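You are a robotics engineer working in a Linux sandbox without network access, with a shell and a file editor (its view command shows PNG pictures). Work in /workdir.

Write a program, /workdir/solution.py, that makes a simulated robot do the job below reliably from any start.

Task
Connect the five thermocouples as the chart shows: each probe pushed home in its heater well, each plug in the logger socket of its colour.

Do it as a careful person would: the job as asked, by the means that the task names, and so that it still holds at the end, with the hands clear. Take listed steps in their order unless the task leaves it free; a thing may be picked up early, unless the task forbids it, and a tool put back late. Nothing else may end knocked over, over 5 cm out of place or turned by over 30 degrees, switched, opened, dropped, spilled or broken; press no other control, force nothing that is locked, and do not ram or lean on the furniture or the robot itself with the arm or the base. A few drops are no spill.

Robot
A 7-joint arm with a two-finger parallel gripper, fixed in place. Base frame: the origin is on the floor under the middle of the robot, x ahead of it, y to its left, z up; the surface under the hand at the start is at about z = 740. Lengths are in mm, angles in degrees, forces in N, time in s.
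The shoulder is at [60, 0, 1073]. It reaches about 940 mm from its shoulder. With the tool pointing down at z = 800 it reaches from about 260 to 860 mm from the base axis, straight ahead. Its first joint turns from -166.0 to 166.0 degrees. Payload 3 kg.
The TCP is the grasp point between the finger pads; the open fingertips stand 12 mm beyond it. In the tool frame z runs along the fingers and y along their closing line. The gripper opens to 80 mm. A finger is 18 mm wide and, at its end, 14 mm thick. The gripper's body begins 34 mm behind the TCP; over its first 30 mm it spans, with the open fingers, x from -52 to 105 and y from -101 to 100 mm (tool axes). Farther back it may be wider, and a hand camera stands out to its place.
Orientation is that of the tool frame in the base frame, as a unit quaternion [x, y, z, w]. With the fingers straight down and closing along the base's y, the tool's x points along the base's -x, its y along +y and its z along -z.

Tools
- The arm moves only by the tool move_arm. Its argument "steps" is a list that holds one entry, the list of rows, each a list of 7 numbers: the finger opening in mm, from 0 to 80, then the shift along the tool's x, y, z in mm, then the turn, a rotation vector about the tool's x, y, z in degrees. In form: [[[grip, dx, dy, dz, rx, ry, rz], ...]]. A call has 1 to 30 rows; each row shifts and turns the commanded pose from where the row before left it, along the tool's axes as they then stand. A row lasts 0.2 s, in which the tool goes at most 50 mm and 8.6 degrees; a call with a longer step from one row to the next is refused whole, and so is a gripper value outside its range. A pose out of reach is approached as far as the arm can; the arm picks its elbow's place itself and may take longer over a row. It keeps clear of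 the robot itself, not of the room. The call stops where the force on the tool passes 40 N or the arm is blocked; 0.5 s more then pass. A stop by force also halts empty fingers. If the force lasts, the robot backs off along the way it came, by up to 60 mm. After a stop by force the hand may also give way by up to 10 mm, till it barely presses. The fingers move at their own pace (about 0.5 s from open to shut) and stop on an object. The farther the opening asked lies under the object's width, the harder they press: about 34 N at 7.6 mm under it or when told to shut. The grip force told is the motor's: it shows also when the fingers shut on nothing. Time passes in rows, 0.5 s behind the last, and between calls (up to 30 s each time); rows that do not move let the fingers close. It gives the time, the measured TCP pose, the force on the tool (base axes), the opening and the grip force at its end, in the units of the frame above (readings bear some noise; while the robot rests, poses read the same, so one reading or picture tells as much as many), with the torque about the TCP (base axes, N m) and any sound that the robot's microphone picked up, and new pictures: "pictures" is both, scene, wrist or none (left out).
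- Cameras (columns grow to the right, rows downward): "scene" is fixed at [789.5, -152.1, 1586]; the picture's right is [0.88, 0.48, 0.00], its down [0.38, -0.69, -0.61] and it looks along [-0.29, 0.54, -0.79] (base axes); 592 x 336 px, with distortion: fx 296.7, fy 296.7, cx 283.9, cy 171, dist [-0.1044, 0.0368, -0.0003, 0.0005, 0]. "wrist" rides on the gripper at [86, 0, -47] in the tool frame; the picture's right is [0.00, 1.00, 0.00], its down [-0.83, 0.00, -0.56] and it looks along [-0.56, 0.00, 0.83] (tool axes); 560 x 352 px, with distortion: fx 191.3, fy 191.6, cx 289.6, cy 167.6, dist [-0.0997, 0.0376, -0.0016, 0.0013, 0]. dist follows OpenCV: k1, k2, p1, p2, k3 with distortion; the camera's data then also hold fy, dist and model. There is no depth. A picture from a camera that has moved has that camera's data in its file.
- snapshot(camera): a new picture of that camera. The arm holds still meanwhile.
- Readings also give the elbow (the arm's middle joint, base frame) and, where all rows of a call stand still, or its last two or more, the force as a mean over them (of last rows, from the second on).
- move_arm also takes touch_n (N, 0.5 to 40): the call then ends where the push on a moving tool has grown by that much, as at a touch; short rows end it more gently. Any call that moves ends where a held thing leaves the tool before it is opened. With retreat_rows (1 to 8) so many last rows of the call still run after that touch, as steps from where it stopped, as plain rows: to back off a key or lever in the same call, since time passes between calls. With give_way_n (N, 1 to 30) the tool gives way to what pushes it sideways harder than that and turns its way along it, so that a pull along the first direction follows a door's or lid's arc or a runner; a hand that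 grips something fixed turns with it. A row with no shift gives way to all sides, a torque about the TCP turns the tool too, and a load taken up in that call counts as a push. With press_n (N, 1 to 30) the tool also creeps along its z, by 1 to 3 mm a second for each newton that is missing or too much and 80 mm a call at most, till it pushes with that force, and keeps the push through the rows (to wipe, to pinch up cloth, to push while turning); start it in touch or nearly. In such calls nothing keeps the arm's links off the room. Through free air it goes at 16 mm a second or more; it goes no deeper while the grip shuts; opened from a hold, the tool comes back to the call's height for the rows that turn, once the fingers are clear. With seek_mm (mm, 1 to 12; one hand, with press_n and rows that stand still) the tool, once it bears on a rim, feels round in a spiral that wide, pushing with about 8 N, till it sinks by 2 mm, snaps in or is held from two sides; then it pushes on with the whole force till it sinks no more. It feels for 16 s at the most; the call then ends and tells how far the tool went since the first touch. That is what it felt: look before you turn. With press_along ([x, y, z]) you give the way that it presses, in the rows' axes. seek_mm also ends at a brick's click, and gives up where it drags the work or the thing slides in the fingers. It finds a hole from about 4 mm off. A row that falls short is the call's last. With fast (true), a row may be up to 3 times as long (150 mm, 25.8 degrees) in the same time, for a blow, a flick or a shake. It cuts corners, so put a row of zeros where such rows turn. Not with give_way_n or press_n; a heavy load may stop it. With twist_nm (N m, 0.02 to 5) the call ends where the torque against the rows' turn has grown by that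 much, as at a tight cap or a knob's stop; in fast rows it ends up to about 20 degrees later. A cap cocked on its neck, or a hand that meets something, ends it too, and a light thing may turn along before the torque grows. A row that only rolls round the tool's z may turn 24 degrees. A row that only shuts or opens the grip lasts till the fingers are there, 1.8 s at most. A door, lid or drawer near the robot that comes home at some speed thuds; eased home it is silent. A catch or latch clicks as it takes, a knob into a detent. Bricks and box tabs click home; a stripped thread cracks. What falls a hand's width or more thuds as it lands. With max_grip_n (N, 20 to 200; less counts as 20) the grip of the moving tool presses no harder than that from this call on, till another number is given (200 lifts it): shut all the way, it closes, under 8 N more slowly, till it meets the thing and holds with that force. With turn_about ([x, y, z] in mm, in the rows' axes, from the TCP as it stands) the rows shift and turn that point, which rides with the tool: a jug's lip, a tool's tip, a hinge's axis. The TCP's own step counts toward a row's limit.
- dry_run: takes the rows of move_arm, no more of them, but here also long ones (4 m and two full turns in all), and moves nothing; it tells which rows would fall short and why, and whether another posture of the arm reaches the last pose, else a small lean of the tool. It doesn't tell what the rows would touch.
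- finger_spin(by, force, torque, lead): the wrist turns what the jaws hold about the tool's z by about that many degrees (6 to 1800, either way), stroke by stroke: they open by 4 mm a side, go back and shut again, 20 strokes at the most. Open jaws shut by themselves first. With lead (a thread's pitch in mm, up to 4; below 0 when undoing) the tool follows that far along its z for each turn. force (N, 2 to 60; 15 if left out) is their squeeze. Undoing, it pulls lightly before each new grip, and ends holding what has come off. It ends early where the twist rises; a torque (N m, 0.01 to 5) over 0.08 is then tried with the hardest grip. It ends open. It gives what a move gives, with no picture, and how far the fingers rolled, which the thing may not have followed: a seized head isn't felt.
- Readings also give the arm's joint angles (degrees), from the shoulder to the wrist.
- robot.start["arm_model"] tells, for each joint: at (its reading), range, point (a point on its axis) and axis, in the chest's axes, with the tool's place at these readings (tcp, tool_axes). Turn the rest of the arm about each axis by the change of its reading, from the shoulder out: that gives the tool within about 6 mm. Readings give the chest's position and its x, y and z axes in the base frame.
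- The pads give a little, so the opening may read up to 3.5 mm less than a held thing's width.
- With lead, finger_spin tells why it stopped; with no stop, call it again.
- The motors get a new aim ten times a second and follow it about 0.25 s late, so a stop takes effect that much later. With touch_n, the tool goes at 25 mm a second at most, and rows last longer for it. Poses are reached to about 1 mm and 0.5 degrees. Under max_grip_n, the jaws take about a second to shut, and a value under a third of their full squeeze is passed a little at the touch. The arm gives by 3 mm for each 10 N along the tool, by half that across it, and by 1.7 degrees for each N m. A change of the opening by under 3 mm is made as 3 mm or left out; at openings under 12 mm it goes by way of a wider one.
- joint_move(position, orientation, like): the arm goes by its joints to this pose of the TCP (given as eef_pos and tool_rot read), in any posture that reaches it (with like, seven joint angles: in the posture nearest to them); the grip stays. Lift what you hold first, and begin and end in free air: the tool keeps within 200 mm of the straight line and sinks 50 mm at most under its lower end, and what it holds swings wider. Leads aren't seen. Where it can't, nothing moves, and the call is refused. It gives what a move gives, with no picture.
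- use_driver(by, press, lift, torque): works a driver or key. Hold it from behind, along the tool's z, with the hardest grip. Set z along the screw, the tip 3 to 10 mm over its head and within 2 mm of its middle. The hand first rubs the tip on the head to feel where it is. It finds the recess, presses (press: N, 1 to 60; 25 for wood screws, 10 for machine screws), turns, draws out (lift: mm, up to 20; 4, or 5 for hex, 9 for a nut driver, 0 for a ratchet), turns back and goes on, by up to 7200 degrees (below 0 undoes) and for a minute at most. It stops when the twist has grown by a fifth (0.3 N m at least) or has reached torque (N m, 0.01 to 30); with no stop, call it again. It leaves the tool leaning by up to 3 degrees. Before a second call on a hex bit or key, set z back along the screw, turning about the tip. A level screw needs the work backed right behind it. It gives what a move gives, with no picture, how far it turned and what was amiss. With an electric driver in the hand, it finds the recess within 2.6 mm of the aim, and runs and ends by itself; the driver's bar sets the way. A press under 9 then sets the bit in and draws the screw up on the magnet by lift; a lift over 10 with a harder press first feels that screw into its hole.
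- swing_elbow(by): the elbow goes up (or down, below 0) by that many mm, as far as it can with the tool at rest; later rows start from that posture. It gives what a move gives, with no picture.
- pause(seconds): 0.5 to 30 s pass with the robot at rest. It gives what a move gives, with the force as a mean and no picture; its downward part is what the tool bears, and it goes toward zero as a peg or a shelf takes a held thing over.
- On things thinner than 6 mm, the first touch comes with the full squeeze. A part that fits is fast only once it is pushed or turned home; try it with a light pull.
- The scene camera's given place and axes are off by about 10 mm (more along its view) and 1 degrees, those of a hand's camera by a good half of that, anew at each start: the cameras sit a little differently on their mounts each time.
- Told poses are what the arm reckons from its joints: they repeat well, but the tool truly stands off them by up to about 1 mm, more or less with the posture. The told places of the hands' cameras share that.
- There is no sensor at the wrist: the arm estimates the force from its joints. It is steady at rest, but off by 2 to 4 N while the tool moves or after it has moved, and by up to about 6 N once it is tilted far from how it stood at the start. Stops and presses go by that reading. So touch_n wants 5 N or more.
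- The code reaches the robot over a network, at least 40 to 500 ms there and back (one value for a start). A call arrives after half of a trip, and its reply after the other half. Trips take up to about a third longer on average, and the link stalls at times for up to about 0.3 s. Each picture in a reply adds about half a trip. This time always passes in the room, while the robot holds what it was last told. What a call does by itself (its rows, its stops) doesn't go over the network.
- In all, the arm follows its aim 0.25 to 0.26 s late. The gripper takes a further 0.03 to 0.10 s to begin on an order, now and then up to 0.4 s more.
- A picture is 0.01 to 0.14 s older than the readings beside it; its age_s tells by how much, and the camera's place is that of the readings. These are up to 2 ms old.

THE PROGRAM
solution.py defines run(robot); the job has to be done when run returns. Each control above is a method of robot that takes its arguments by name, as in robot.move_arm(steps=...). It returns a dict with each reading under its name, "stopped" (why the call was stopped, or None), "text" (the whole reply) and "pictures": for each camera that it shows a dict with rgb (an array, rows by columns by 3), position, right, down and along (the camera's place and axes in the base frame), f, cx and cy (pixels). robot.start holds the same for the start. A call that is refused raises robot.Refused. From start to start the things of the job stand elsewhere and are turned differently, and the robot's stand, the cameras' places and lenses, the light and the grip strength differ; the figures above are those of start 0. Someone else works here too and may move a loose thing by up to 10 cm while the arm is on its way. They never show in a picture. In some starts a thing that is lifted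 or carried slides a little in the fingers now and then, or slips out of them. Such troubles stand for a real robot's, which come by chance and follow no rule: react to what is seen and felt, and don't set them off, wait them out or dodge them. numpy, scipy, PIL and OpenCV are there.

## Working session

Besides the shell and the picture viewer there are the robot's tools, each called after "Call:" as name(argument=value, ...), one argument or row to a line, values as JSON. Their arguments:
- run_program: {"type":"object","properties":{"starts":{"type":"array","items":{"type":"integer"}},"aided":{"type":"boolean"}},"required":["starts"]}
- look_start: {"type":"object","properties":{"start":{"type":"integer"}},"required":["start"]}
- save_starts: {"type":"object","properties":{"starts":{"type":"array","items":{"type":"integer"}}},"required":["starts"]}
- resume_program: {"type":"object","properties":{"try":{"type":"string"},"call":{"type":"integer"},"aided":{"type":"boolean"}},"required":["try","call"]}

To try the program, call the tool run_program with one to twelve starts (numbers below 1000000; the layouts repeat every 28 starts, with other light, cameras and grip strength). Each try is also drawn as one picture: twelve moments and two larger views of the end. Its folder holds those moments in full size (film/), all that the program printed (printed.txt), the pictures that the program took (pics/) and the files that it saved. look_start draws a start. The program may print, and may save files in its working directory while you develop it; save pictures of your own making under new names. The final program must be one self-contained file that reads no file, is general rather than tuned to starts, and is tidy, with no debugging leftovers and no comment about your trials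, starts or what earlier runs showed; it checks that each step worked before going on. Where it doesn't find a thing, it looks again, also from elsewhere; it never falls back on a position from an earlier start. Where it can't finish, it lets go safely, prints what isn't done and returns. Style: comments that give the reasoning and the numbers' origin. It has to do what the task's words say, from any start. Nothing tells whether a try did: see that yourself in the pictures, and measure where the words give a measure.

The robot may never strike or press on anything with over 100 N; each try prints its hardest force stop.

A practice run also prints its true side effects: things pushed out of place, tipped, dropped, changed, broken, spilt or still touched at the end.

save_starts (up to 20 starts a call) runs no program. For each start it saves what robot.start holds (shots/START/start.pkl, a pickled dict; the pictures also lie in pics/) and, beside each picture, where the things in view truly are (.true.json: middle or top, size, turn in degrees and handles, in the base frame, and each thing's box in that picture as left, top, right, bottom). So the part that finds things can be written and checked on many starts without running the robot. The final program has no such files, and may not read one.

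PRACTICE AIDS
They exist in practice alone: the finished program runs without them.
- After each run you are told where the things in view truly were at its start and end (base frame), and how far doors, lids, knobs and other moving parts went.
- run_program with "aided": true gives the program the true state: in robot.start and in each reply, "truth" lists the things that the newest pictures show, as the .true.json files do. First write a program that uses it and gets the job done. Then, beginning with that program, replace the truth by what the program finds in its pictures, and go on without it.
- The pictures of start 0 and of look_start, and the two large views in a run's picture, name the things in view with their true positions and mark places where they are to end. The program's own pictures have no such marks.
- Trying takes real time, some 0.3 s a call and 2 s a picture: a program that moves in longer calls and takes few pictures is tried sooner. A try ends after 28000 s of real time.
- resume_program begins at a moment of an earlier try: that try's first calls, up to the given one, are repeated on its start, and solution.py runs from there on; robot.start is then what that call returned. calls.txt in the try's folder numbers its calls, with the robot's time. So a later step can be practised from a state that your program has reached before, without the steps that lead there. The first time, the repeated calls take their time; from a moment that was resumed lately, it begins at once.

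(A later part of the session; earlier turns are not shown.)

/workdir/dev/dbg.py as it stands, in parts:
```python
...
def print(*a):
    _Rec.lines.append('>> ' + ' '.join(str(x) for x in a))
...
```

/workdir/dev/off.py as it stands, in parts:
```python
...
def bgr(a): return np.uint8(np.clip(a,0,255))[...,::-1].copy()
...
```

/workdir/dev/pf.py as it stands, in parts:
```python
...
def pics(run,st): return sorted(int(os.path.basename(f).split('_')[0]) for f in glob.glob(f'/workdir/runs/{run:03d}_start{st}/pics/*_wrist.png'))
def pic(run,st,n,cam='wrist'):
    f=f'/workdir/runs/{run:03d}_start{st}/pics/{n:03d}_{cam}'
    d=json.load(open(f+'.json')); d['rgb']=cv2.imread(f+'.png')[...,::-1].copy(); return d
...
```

```bash
cd /workdir; cat src/50_plan.py
```

```text
# ---------------------------------------------------------------- planning

HOVER = 55.0          # the last look is taken from this far above a grasp
LOOP_HEIGHT = 88.0         # the cables of seated probes arch up to 80 mm above the heater
PROBE_LEAN = 45.0
CORNER = (-70.0, 190.0)    # where a plug passes the logger's corner, in its frame
SWEEP_GAP = 40.0       # a cable that is drawn along bows out by about this much
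PEEL_HEIGHT = 250.0    # lifts a lead's loop off the table, but not its other end
TOW_HEIGHT = 8.0       # fingers that draw a cable pass over other cables
NUDGE = 60.0           # takes a part from the logger's wall to where the hand fits


class Grasp:
    """A tool pose, the opening to come down with, and the width of the catch."""

    def __init__(self, pose, opening, width):
        self.pose, self.opening, self.width = pose, opening, width

    def moved(self, pose):
        return Grasp(pose, self.opening, self.width)

    def resembles(self, other):
        change = self.pose.inverse() @ other.pose
        return np.linalg.norm(change.p) < 3 and np.linalg.norm(turn_vector(change.R)) < 7

    def raised(self, by):
        return self.pose.shifted(UP * by), winding(self.pose)


def as_held(part, tool):
    """A part with its pose in the tool frame, once the closing pads have
    centred it and squared it up."""
    lying = tool.inverse() @ part.pose
    if abs(lying.y[1]) < 0.7:
        return Part(part.colour, part.shape, lying)
    along = unit(lying.x * [1, 0, 1])
    across = np.array([0, 1.0 if part.shape is PROBE else np.sign(lying.y[1]), 0])
    return Part(part.colour, part.shape,
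                Pose(lying.p * [1, 0, 1], np.stack([along, across, np.cross(along, across)], 1)))


def fingertips_at(point, axes, height):
    """The tool pose whose lowest fingertip edge is at this height over point."""
    drop = FINGER_TIP * abs(axes[2, 2]) + FINGER_HALF_WIDTH * abs(axes[2, 0])
    ahead = axes[:, 2] * [1, 1, 0] * FINGER_TIP / 2
    return Pose(point * [1, 1, 0] - ahead + UP * (height + drop), axes)


def floor_under(height):
    """The surface at about this height, not counting a cable or two on it.
    In mid-air it is put 3 mm lower, as a height is no surer than that."""
    for floor in TABLE_Z + np.array([0.0, LOGGER_SIZE[2], WELL_HEIGHT]):
        if abs(height - floor) < 8:
            return floor
    return max(height - 3, TABLE_Z)


def underside(part, ahead=0.0):
    return floor_under(part.pose.at(ahead, 0, 0)[2] - np.abs(part.pose.R[2, 1:]) @ part.shape.half[1:])


def working_grasps(part):
    """Grasps from which a part can go straight into its seat, best first.

    A plug is taken across its width with the camera behind it. A probe has to
    be tipped upright, and the hand fits neither flat on the table nor flat
    over the logger: so it leans half of the way when it takes the probe, and
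    the other half at the well. The camera is then on the tip's side."""
    azimuth, floor, width = azimuth_of(part.pose.x), underside(part), 2 * part.shape.half[1]
    if part.shape is PLUG:
        # At 5 mm up the fingers pass over cables that lie beside the plug.
        for lean, gap, opening in itertools.product((0, 20), (1.5, 5.0), (39, 33)):
            yield Grasp(fingertips_at(part.pose.at(-1, 0, 0), tool_axes(azimuth, lean), floor + gap), opening, width)
    else:
        for skew, opening in itertools.product((0, 8, -8), (28, 22)):
            axes = tool_axes(azimuth + skew + 180, PROBE_LEAN, azimuth + skew)
            yield Grasp(fingertips_at(part.pose.p, axes, floor + 0.8), opening + abs(skew) / 4, width)


def moving_grasps(part):
    """Grasps that are good enough to put a part somewhere else."""
    outward, azimuth = azimuth_of(part.pose.p - SHOULDER), azimuth_of(part.pose.x)
    length, width, _ = 2 * part.shape.half

    def across(skews, leans, places=(0,)):
        for gap, skew, lean, ahead, back in itertools.product((1.0, 4.0), skews, leans, places, (0, 180)):
            heading = azimuth + skew + back
            axes = tool_axes(heading, lean, heading if abs(wrap(heading - outward)) < 90 else heading + 180)
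            yield Grasp(fingertips_at(part.pose.at(ahead, 0, 0), axes, underside(part, ahead) + gap),
                        width + 10 + abs(skew) / 2.2, width)

    yield from across((0,) if part.shape is PLUG else (0, 15, -15, 30, -30), (0, 25))
    # Beside the equipment the hand only fits lengthwise. It then takes the end
    # faces just above the nose and the relief; leaning, it gets a whole corner of a plug.
    for lean, toward, heading in itertools.product((20, 32, 10, 2), (90, -90), (90, -90)):
        axes = tool_axes(azimuth + heading, lean, azimuth + toward)
        above, downhill = RELIEF_RADIUS, 0.0
        if part.shape is PLUG:
            above = max(above, PIN_GAP / 2 * np.sin(np.radians(lean)) + PIN_RADIUS)
            downhill = -6 * np.sign(axes[2, 0])
        yield Grasp(Pose(part.pose.p + axes @ [downhill, 0, -FINGER_TIP - above - 0.4], axes), length + 8, length)
    yield from across((0, 15, -15), (10, 30, 38))
    # A part that leans on something may offer no more than one end.
    yield from across((0, 15, -15, 30, -30), (0, 20, -20, 38, -38), (0.4 * length, -0.4 * length))


class Room:
    """What the hand has to keep clear of, and the plans that follow from it."""

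    def __init__(self, bench):
        self.bench = bench
        self.fixed = list(fixtures(bench).values())
        self.loose, self.seated = {}, {}       # Parts by (colour, shape)
        self.origins = {}                      # from where each part was last carried to its seat
        self.snagged = set()
        self.laid = {}                         # the places where each part has been put down

    def seat(self, colour, shape):
        """The part as it sits when it is home."""
        if shape is PLUG:
            logger, middle = self.bench.logger, SOCKET_HOLES[self.bench.socket_of[colour]].mean(0)
            pose = Pose(logger.to_world(middle) - logger.x * shape.half[0], logger.R)
        else:
            heater, well = self.bench.heater, WELLS[self.bench.well_of[colour]]
            pose = Pose(heater.to_world(well) + UP * shape.half[0], heater.R @ turn([0, 90, 0]))
        return Part(colour, shape, pose)

    def note_seated(self, seat):
        self.seated[seat.key] = seat
        self.loose.pop(seat.key, None)

    def solids(self, but=None, loose_too=True):
        """The first 25 mm of cable on a seated part are too stiff to push aside."""
        loose, seated = ([part for part in parts.values() if but is None or part.key != but.key]
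                         for parts in (self.loose, self.seated))
        return (self.fixed + [part.box(25.0) for part in seated]
                + [box for part in loose if loose_too for box in (part.box(), part.nose_box())])

    def neighbours(self, part):
        """The loose parts that leave no room for a finger beside it."""
        def spine(other):
            return other.pose.p + np.outer(span(-other.shape.half[0], other.shape.half[0] + other.shape.nose, 4),
                                           other.pose.x)

        return [other for other in self.loose.values() if other.key != part.key
                and part.box().distance(spine(other)).min() < other.shape.half[1] + 10]

    def fits(self, pose, opening, solids, margin=6.0, finger_margin=1.0, load=()):
        body = pose.to_world(HAND_POINTS)
        fingers = pose.to_world(np.concatenate([finger_points(opening), np.reshape(load, (-1, 3))]))
        return body[:, 2].min() > TABLE_Z + 5 and all(
            box.distance(pose.p) > 300 or (box.distance(fingers).min() > finger_margin
                                           and box.distance(body).min() > margin) for box in solids)

    def allows(self, grasp, solids, spare=0.0):
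        return (in_reach(grasp.pose, 10 + 2 * spare)
                and self.fits(grasp.pose, grasp.opening, solids, 6 + spare, 1 + spare / 2))

    def uncluttered(self, grasp, scene, colour, body=None):
        """True if the fingers would catch nothing besides what they go for."""
        pose, half_width = grasp.pose, grasp.width / 2
        tips = pose.to_world([[-FINGER_HALF_WIDTH, 0, FINGER_TIP], [FINGER_HALF_WIDTH, 0, FINGER_TIP]])
        lowest = tips[:, 2].min()
        middle = tips[tips[:, 2] < lowest + 4].mean(0)
        along = unit(np.cross(pose.y, UP))
        ys = span(-grasp.opening / 2 - 14, grasp.opening / 2 + 14, 1.5)
        floor = grid(middle * [1, 1, 0] + UP * (floor_under(lowest - 4) + CABLE_RADIUS),
                     pose.y, along, ys, span(-11, 11, 1.5))
        others = [name for name in COLOURS if name != colour]
        checks = [(name, floor[:, abs(ys) < half_width - 2.5] + UP * 13) for name in others if name != "black"]
        if lowest - floor[0, 0, 2] < CABLE_RADIUS + 0.4:
            # A part's own shadow and side reach some 4 mm beyond it.
            checks += [(name, floor[:, abs(ys) > half_width + (4.5 if name in (colour, "black") else 0)])
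                       for name in COLOURS]
        return all((scene.looks(name, points, beside=body if name == colour else None) > 0.33).sum() < 4
                   for name, points in checks if points.size)

    def clutter(self, scene, colours):
        """The points of the table that leads of these colours lie on."""
        logger = self.bench.logger
        top = grid(logger.at(0, 0, CABLE_RADIUS), logger.x, logger.y,
                   span(TABLE_EDGE, 260, 2.5), span(-560, 560, 2.5))
        return np.concatenate([top[scene.looks(name, top) > 0.33] for name in colours] + [[SHOULDER]])

    def grasps(self, choices, part, scene=None):
        """The choices that fit; with a scene, only those clear of cables."""
        solids = self.solids(part)
        return (grasp for grasp in choices(part)
                if self.allows(grasp, solids) and self.fits(grasp.pose, grasp.width, solids)
                and (scene is None or self.uncluttered(grasp, scene, part.colour, part.box())))

    def handy(self, part, solids):
        """True if a part left here can be taken even if it settles a bit off."""
        place = self.bench.logger.to_local(part.pose.p)
        nose = self.bench.logger.to_local(part.pose.at(part.shape.half[0] + part.shape.nose, 0, 0))
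        return place[0] > TABLE_EDGE + 55 and nose[0] > TABLE_EDGE and all(
            self.allows(next(working_grasps(Part(part.colour, part.shape, part.pose @ upright(np.zeros(3), yaw)))),
                        solids, 10) for yaw in (0, 12, -12))

    def side(self, point):
        """1 to the left of the logger's middle, -1 to the right."""
        return 1 if self.bench.logger.to_local(point)[1] > 0 else -1

    def unplugged(self):
        return [colour for colour in COLOURS if (colour, PLUG) not in self.seated]

    def swept(self):
        """Points of the table that cables have yet to be drawn across: those
        of leads at the back are pulled tight round the logger's corner."""
        logger, points = self.bench.logger, [SHOULDER[None]]
        for probe in filter(None, (self.loose.get((colour, PROBE)) for colour in self.unplugged())):
            if logger.to_local(probe.tail)[0] > LOGGER_SIZE[0]:
                leg = probe.pose.p - np.outer(span(-50, CABLE_LENGTH / 2, 15), probe.pose.x)
                points += [leg + t * (logger.at(u, self.side(probe.tail) * v, 0) - leg)
                           for u, v in itertools.product((0, CORNER[0]), (LOGGER_SIZE[1] / 2, CORNER[1]))
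                           for t in span(0, 1, 0.05)]
        return cKDTree(np.concatenate(points))

    def resting_places(self, part, scene):
        """Free places to lay a part where it is handy, the cheapest first.
        Costs are in mm of carrying."""
        logger, solids, swept = self.bench.logger, self.solids(part), self.swept()
        key = (part.colour, PROBE if part.shape is PLUG else PLUG)
        anchor = (self.seated.get(key) or self.loose.get(key) or part).tail
        # A probe's cable goes along with it; half of a plug's stays where it lies.
        clutter = cKDTree(self.clutter(scene, [c for c in COLOURS if c != part.colour or part.shape is PLUG]))
        places = grid(logger.at(0, 0, part.shape.half[2]), logger.x, logger.y,
                      span(-120, 160, 20), span(-440, 440, 20)).reshape(-1, 3)
        carried = np.linalg.norm(places - part.pose.p, axis=1)
        if part.shape is PLUG:
            extra = 0.3 * np.linalg.norm(places - logger.at(-70, 0, 0), axis=1)
        else:
            # Its cable should not come to lie on a lead that has yet to be moved.
            later, bend = cKDTree(self.clutter(scene, self.unplugged())), anchor - 50 * logger.x
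            extra = 200 * np.any([later.query(places + t * (bend - places))[0] < 12 for t in span(0, 1, 0.07)], 0)
            # One that got lost on its way goes back to its own side, not across the other cables.
            extra += 400 * (self.side(self.origins.get(part.key, part.pose.p)) * logger.to_local(places)[:, 1] < 0)
        # Where it has been laid before it was not handy after all, or its cable drew it away.
        for place in self.laid.get(part.key, []):
            extra += 120 * (np.linalg.norm(places - place, axis=1) < 65)
        choices = []
        for change in span(-180, 165, 15):
            way = level(azimuth_of(part.pose.x) + change)
            reach = np.linalg.norm(places - 60 * way - anchor, axis=1)
            gap = np.min([clutter.query(places + k * way)[0] for k in (-15, 0, 15)]
                         + [box.distance(places + k * way) for box in solids for k in (-25, 0, 40)], 0)
            cost = carried + extra + abs(change) + 10 * np.maximum(38 - gap, 0)
            if part.shape is PROBE:
                # Spare cable bulges out behind the probe, and should stay on the table.
                bulge = logger.to_local(places - 60 * way)[:, 0] - (CABLE_LENGTH - 90 - reach) / 2
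                cost += (2 * np.maximum(TABLE_EDGE - bulge, 0)
                         + 4 * sum(np.maximum(SWEEP_GAP - swept.query(places + k * way)[0], 0) for k in (0, 55)))
            choices += [(cost[i], i, change)
                        for i in np.flatnonzero((gap > 16) & (reach < CABLE_LENGTH - 90) & (carried > 35))]
        for _, i, change in sorted(choices):
            laid = Part(part.colour, part.shape, upright(places[i], azimuth_of(part.pose.x) + change))
            if self.handy(laid, solids):
                yield laid, change

    def pinches(self, colour, cable, seen, scene):
        """(index, grasp) for points of a traced cable, from its start on."""
        solids = self.solids()
        for i in range(3, len(cable) - 2, 2):
            point, along = cable[i], cable[i + 2] - cable[i - 2]
            if (seen[i - 1:i + 2].min() < 0.25 or self.bench.logger.to_local(point)[0] < TABLE_EDGE + 8
                    or point[2] > cable[0, 2] + 15):
                continue
            for skew, back in itertools.product((0, 25, -25), (180, 0)):
                axes = tool_axes(azimuth_of(along) + back + skew)
                grasp = Grasp(fingertips_at(point, axes, max(TABLE_Z, point[2] - 9)), 15 + abs(skew) / 3,
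                              2 * CABLE_RADIUS + 0.5 + abs(skew) / 2.5)
                if self.allows(grasp, solids) and self.uncluttered(grasp, scene, colour):
                    yield i, grasp
                    break

    def tows(self, part, scene):
        """(grasp, pull, outcome) that draw a part by its cable, the most promising
        first. The pulls are nearly straight, as a cable drawn sideways springs back."""
        cable, seen = scene.cable(part)
        solids, logger, start = self.solids(part), self.bench.logger, part.pose.p
        clutter, width = cKDTree(self.clutter(scene, set(COLOURS) - {part.colour})), part.shape.half[1]
        least, plans = max(40, part.free + 20) if part.covered else 40, []
        for i, grasp in list(self.pinches(part.colour, cable, seen, scene))[:16:2]:
            for veer, length in itertools.product(span(-30, 30, 10), span(40, 180, 20)):
                pull = length * level(azimuth_of(cable[i] - start) + veer)
                way = (cable[i] + pull - start) * [1, 1, 0]
                travel = np.linalg.norm(way) - TRACE_STEP * i - np.linalg.norm(part.tail - start)
                track = start + np.outer(span(0, travel, 5), unit(way))
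                if (travel > least and logger.to_local(track[-1])[0] > TABLE_EDGE + 70
                        and logger.to_local(start + way)[0] > TABLE_EDGE - 20):
                    # In mm of pulling: what scrapes along the equipment, runs over other
                    # leads or ends near them; a far pinch makes the outcome less sure.
                    scrape = np.maximum(width + 5 - np.min([box.distance(track) for box in self.fixed], 0), 0)
                    gaps = clutter.query(track)[0]
                    cost = (length + 2 * (i + abs(veer)) + 2 * scrape.sum() + 8 * (gaps < width).sum()
                            + 8 * max(30 - gaps[-1], 0))
                    laid = Part(part.colour, part.shape, upright(
                        track[-1] * [1, 1, 0] + UP * (TABLE_Z + part.shape.half[2]), azimuth_of(-way)))
                    # Needing a second tow is as bad as 250 mm more.
                    plans += [(cost + 250 * (not final), final, grasp, pull, laid) for final in (True, False)]
        for _, final, grasp, pull, laid in sorted(plans, key=lambda plan: plan[0]):
            if (not final or any(self.allows(g, self.fixed, 6) for g in moving_grasps(laid))) and all(
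                    self.allows(grasp.moved(grasp.pose.shifted(UP * TOW_HEIGHT + t * pull)), solids)
                    for t in span(0, 1, 0.125)):
                yield grasp, pull, laid

    def nudges(self, part, alone):
        """(grasp, push) for shut fingers to shove a part with, alone or with the
        loose parts in its way; those first that gain the most room. At 4 mm up
        the fingers pass over cables, but not under a tip."""
        solids, facing = self.solids(part, alone), azimuth_of(self.bench.logger.x)
        standing = self.solids(part) + [part.box(), part.nose_box()]
        half, plans = part.shape.half[0], []
        for ahead, azimuth in itertools.product(span(5 - half, half + part.shape.nose - 10, 12), span(0, 345, 15)):
            point, way = part.pose.at(ahead, 0, 0), level(facing + azimuth)
            gaps = np.min([box.distance(point + np.outer(span(0, NUDGE, 10), way)) for box in solids], 0)
            if gaps.min() > min(gaps[0] - 1, 15):
                # Pushed far from its middle, a part turns more than it goes.
                plans.append((0.3 * abs(ahead) - gaps[-1], point, way))
        for _, point, way in sorted(plans, key=lambda plan: plan[0]):
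            for back, lean, heading in itertools.product((20, 30, 40), (0, 20, -20), (0, 90, -90, 45, -45)):
                start = fingertips_at(point - back * way, tool_axes(facing + heading, lean), underside(part) + 4)
                if self.fits(start, 0, standing, finger_margin=2) and all(
                        self.allows(Grasp(start.shifted(k * way), 0, 0), solids) for k in span(0, back + NUDGE, 8)):
                    yield Grasp(start, 0, 0), (back + NUDGE) * way
                    break

    def route(self, start, goal, opening, held=None):
        """A path between two (pose, heading): up, across and down, as low as
        clears everything. The hand turns upright, so that the ends of its
        body cannot dip under a cable."""
        (first, facing), (last, heading) = start, goal
        solids = self.solids(held)
        load = () if held is None else held.pose.to_world(
            np.r_[held.shape.corners, [[held.shape.half[0] + held.shape.nose, 0, 0]]])
        # A plug goes round the logger's corner, so that its cable stays on the table.
        (u, v, _), (_, bound, _) = self.bench.logger.to_local([first.p, last.p])
        corner = self.bench.logger.at(CORNER[0], np.clip(v, -CORNER[1], CORNER[1]), 0)
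        rounding = held is not None and held.shape is PLUG and u > CORNER[0] and abs(bound) < min(abs(v), CORNER[1])
        places = np.array([first.p] + [corner] * bool(rounding) + [last.p]) * [1, 1, 0]
        covered = np.cumsum(np.r_[0, np.linalg.norm(np.diff(places, axis=0), axis=1) + 1e-3])
        headings = facing + (heading - facing) * covered / covered[-1]
        lowest = max(first.p[2], last.p[2])
        for height in span(lowest, max(lowest, TABLE_Z + 340), 15):
            stops = places + UP * height
            if held is not None:
                # Rising at a slant keeps the cable slack.
                stops[0] += min(0.7 * (height - first.p[2]), covered[1] / 2) * unit(places[1] - places[0])
            path = [upright_stop(p, h) for p, h in zip(stops, headings)]
            if abs(heading - facing) < 25:
                path[0], path[-1] = (Pose(stops[0], first.R), facing), (Pose(stops[-1], last.R), heading)
            path.append(goal)
            if all(self.fits(p, opening, solids, *((14, 14) if p.p[2] > height - 1 else (4, 1)), load)
                   for p, _ in list(along_path(start, path, 20, 10))[1:]):
                return path
        raise Trouble("there is no free way for the hand")

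    def may_hook(self, colour, point):
        """A probe that comes straight from behind the logger's face draws its
        cable under the outermost plug; True if it would then be too short."""
        logger = self.bench.logger
        hook = logger.at(0, self.side(point) * (2 * SOCKET_PITCH + PLUG.half[1]), SOCKET_HEIGHT)
        ends = np.array([self.seat(colour, PLUG).tail, self.seat(colour, PROBE).tail + UP * (PROBE.nose + 14)])
        # Three bends take up some 60 mm.
        return logger.to_local(point)[0] > 55 and np.linalg.norm(ends - hook, axis=1).sum() > CABLE_LENGTH - 60

    def delivery(self, start, held):
        """The path that brings a lifted part to just before its seat."""
        logger, seat, side = self.bench.logger, self.seat(*held.key), self.side(start[0].p)
        before = (seat.pose @ held.pose.inverse()).shifted(-seat.pose.x * (held.shape.nose + 20))
        if held.shape is PROBE:
            before = before.shifted(-logger.x * 50 + UP * (LOOP_HEIGHT - 20))
        path = self.route(start, (before, winding(before)), 2 * held.shape.half[1], held)
        if held.shape is PROBE and (held.key in self.snagged or self.may_hook(held.colour, start[0].p)):
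            # An arc of 300 mm about its plug lifts the whole cable, in front of the other plugs.
            plug = self.seat(held.colour, PLUG).tail
            low, high = (upright_stop(plug + logger.R @ place, start[1] + share * (winding(before) - start[1]))
                         for place, share in (((-65, side * 250, 160), 0.35), ((-85, side * 80, 275), 0.7)))
            return self.route(start, low, 2 * held.shape.half[1], held) + [high] + path[-2:]
        earlier = [part for (colour, _), part in self.loose.items() if colour not in self.unplugged()]
        if held.shape is PLUG and (held.key in self.snagged or side in [self.side(part.pose.p) for part in earlier]):
            # Drawn along the table, the loop would catch on the leads before it.
            # So it is peeled off the table first, and laid down on top of them.
            for i, height in enumerate((PEEL_HEIGHT, PEEL_HEIGHT / 2)[:len(path) - 2]):
                pose, heading = path[i]
                path[i] = pose.shifted(UP * max(TABLE_Z + height - pose.p[2], 0)), heading
        return path
```

View /workdir/v/a.png

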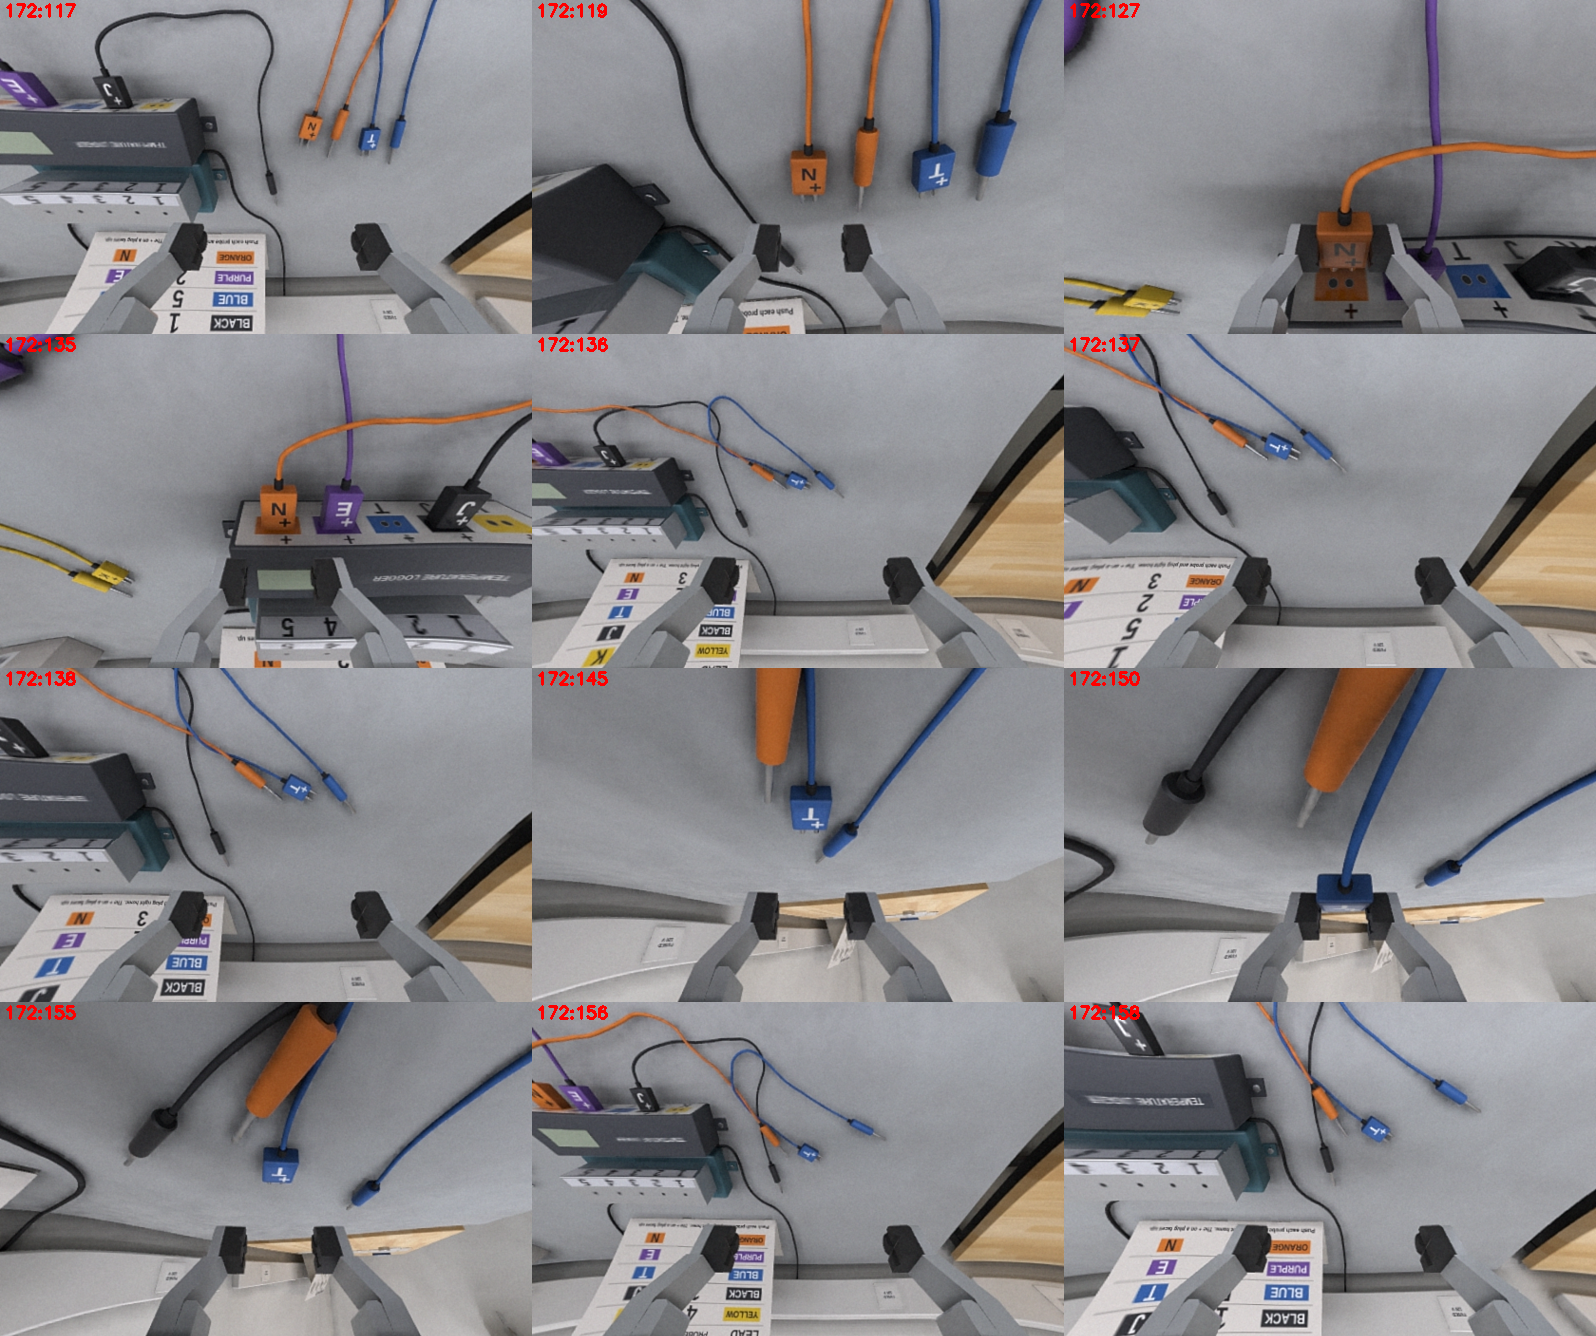

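```bash
cd /workdir/dev; rm -f ../v/a.png; python3 - <<'E'
from pf import *
print(pics(42,172))
ims=[]
for n,(x,y) in ((0,(0,0)),(114,(150,0)),(115,(150,0)),(117,(250,0)),(136,(100,20)),(137,(0,0)),(138,(40,0)),(156,(130,10)),(158,(130,0)),(175,(330,40)),(168,(340,100))):
    if n==0: continue
    im=bgr(pic(42,172,n)['rgb'])[y:y+150,x:x+200]
    im=cv2.resize(im,None,fx=2.5,fy=2.5,interpolation=cv2.INTER_CUBIC); cv2.putText(im,str(n),(4,16),0,.55,(0,0,255),2); ims.append(im)
while len(ims)%3: ims.append(ims[0]*0)
cv2.imwrite('/workdir/v/a.png',np.vstack([np.hstack(ims[i:i+3]) for i in range(0,len(ims),3)]))
E
```

```text
[0, 3, 5, 8, 10, 13, 15, 17, 18, 20, 21, 23, 24, 25, 27, 28, 33, 40, 45, 47, 48, 50, 53, 59, 61, 68, 69, 70, 72, 75, 81, 82, 89, 91, 93, 94, 95, 102, 107, 113, 114, 115, 117, 119, 127, 128, 135, 136, 137, 138, 145, 150, 155, 156, 157, 158, 161, 168, 169, 175, 176, 177, 179, 185, 190, 195, 196, 197, 198, 201, 206, 208, 214, 215, 216, 217, 218, 221, 222, 223, 229, 234, 239, 240, 241, 242, 244, 251, 252, 258, 259, 260, 261, 264, 271, 272, 274, 275, 276, 277, 283, 288, 294, 295, 296, 297, 300, 307, 308, 313, 314, 315, 316, 322, 328, 332, 333, 334, 335, 338, 345, 346, 351, 352, 353, 354, 360, 366, 370, 371, 372, 373, 376, 384, 385, 390, 391, 392, 393, 399, 404, 407, 411, 412, 413, 414, 415, 416, 417, 418, 419, 425, 430, 433, 437, 438, 439, 440, 441, 443, 444, 446, 447, 448, 454, 459, 462, 466, 467, 468, 469, 470, 471, 472, 473, 474, 480, 485, 487, 492, 493, 494, 495, 501, 506, 508, 512, 513, 514, 515, 516, 517, 518]
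```

View /workdir/v/a.png

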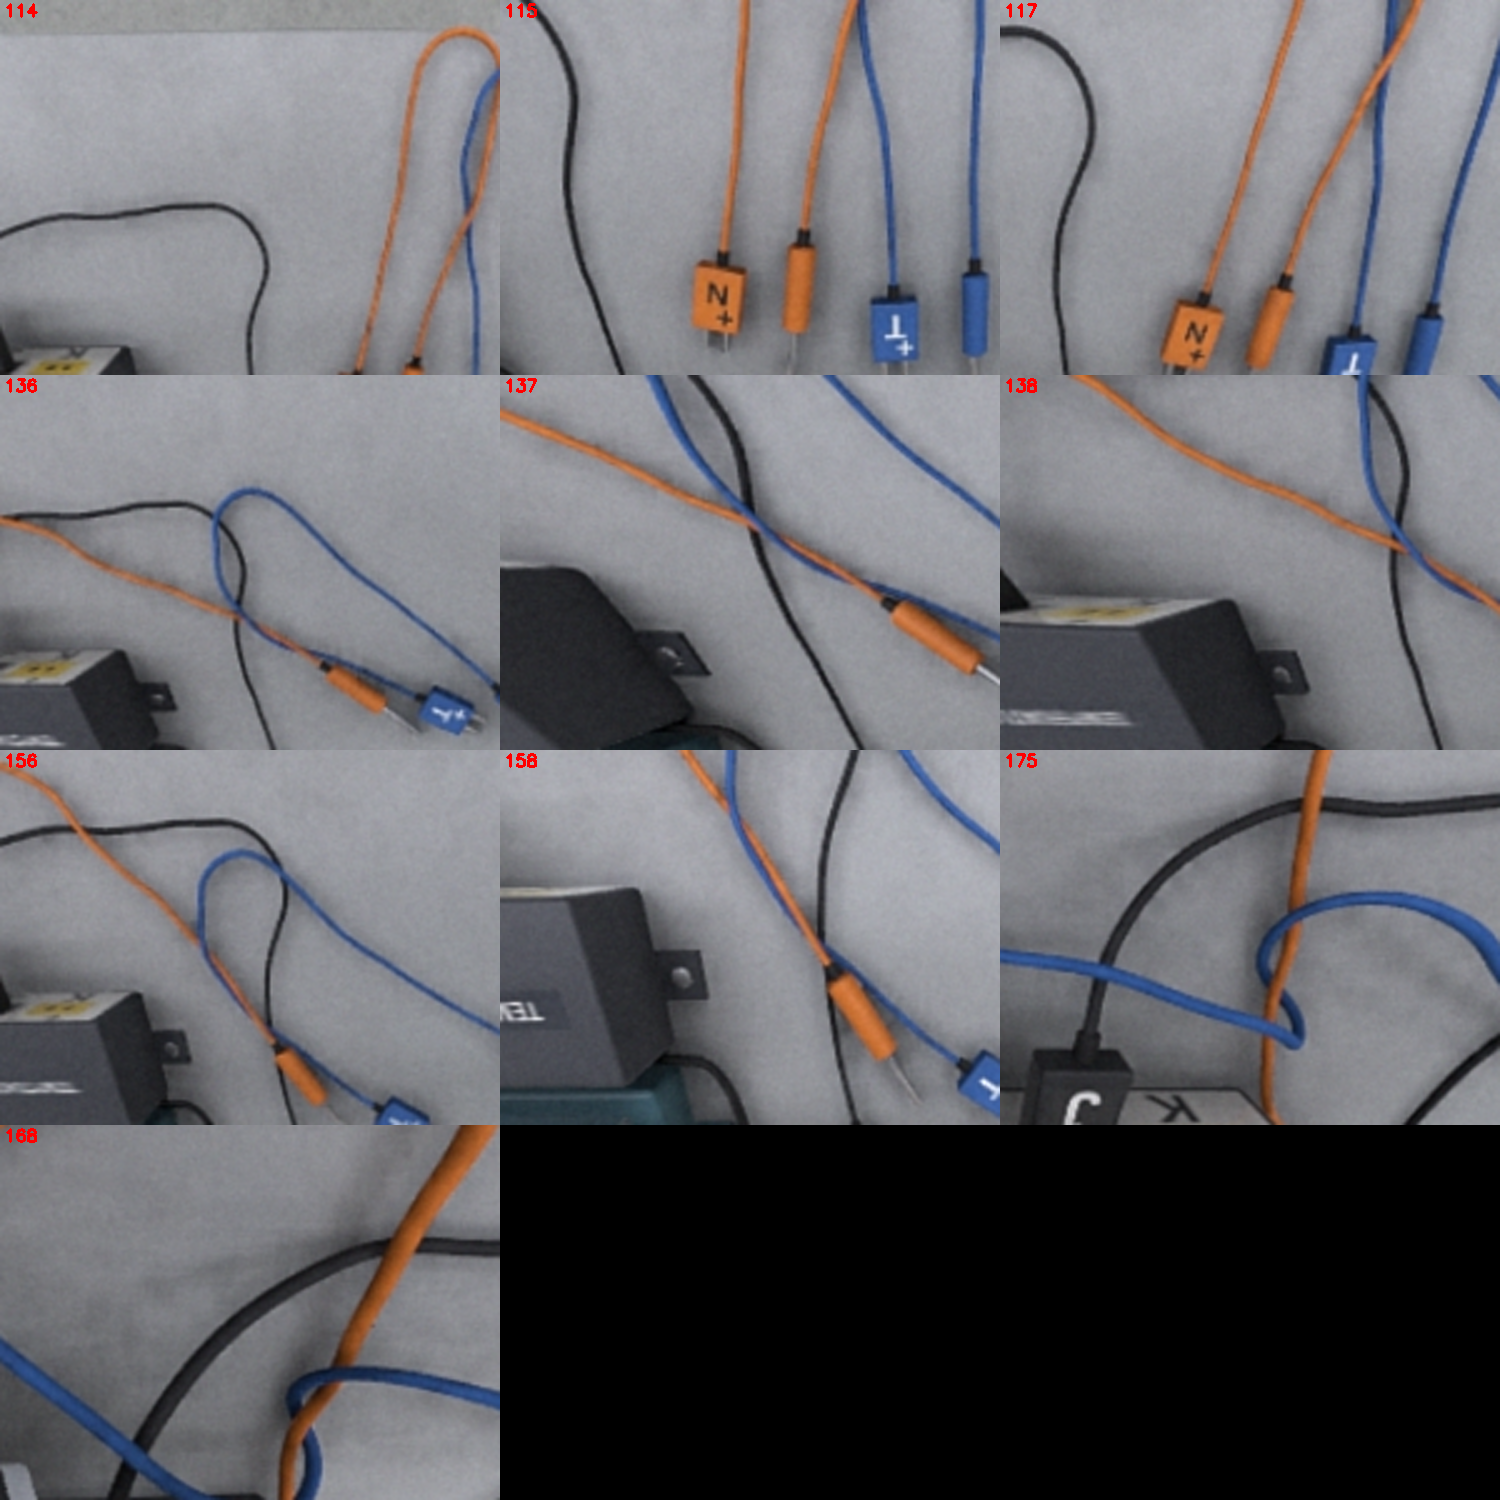

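```bash
cd /workdir/dev; rm -f ../v/a.png; python3 pf.py 42 172 3 0.95 259 261 275 294 295 313 391 392 412 413 513 514; ls -d ../runs/*_start{4,32,60,88,116,144,172,508,536,564,592} 2>/dev/null
```

```text
../runs/009_start4
../runs/012_start4
../runs/013_start4
../runs/014_start4
../runs/018_start4
../runs/019_start4
../runs/029_start4
../runs/034_start116
../runs/042_start172
```

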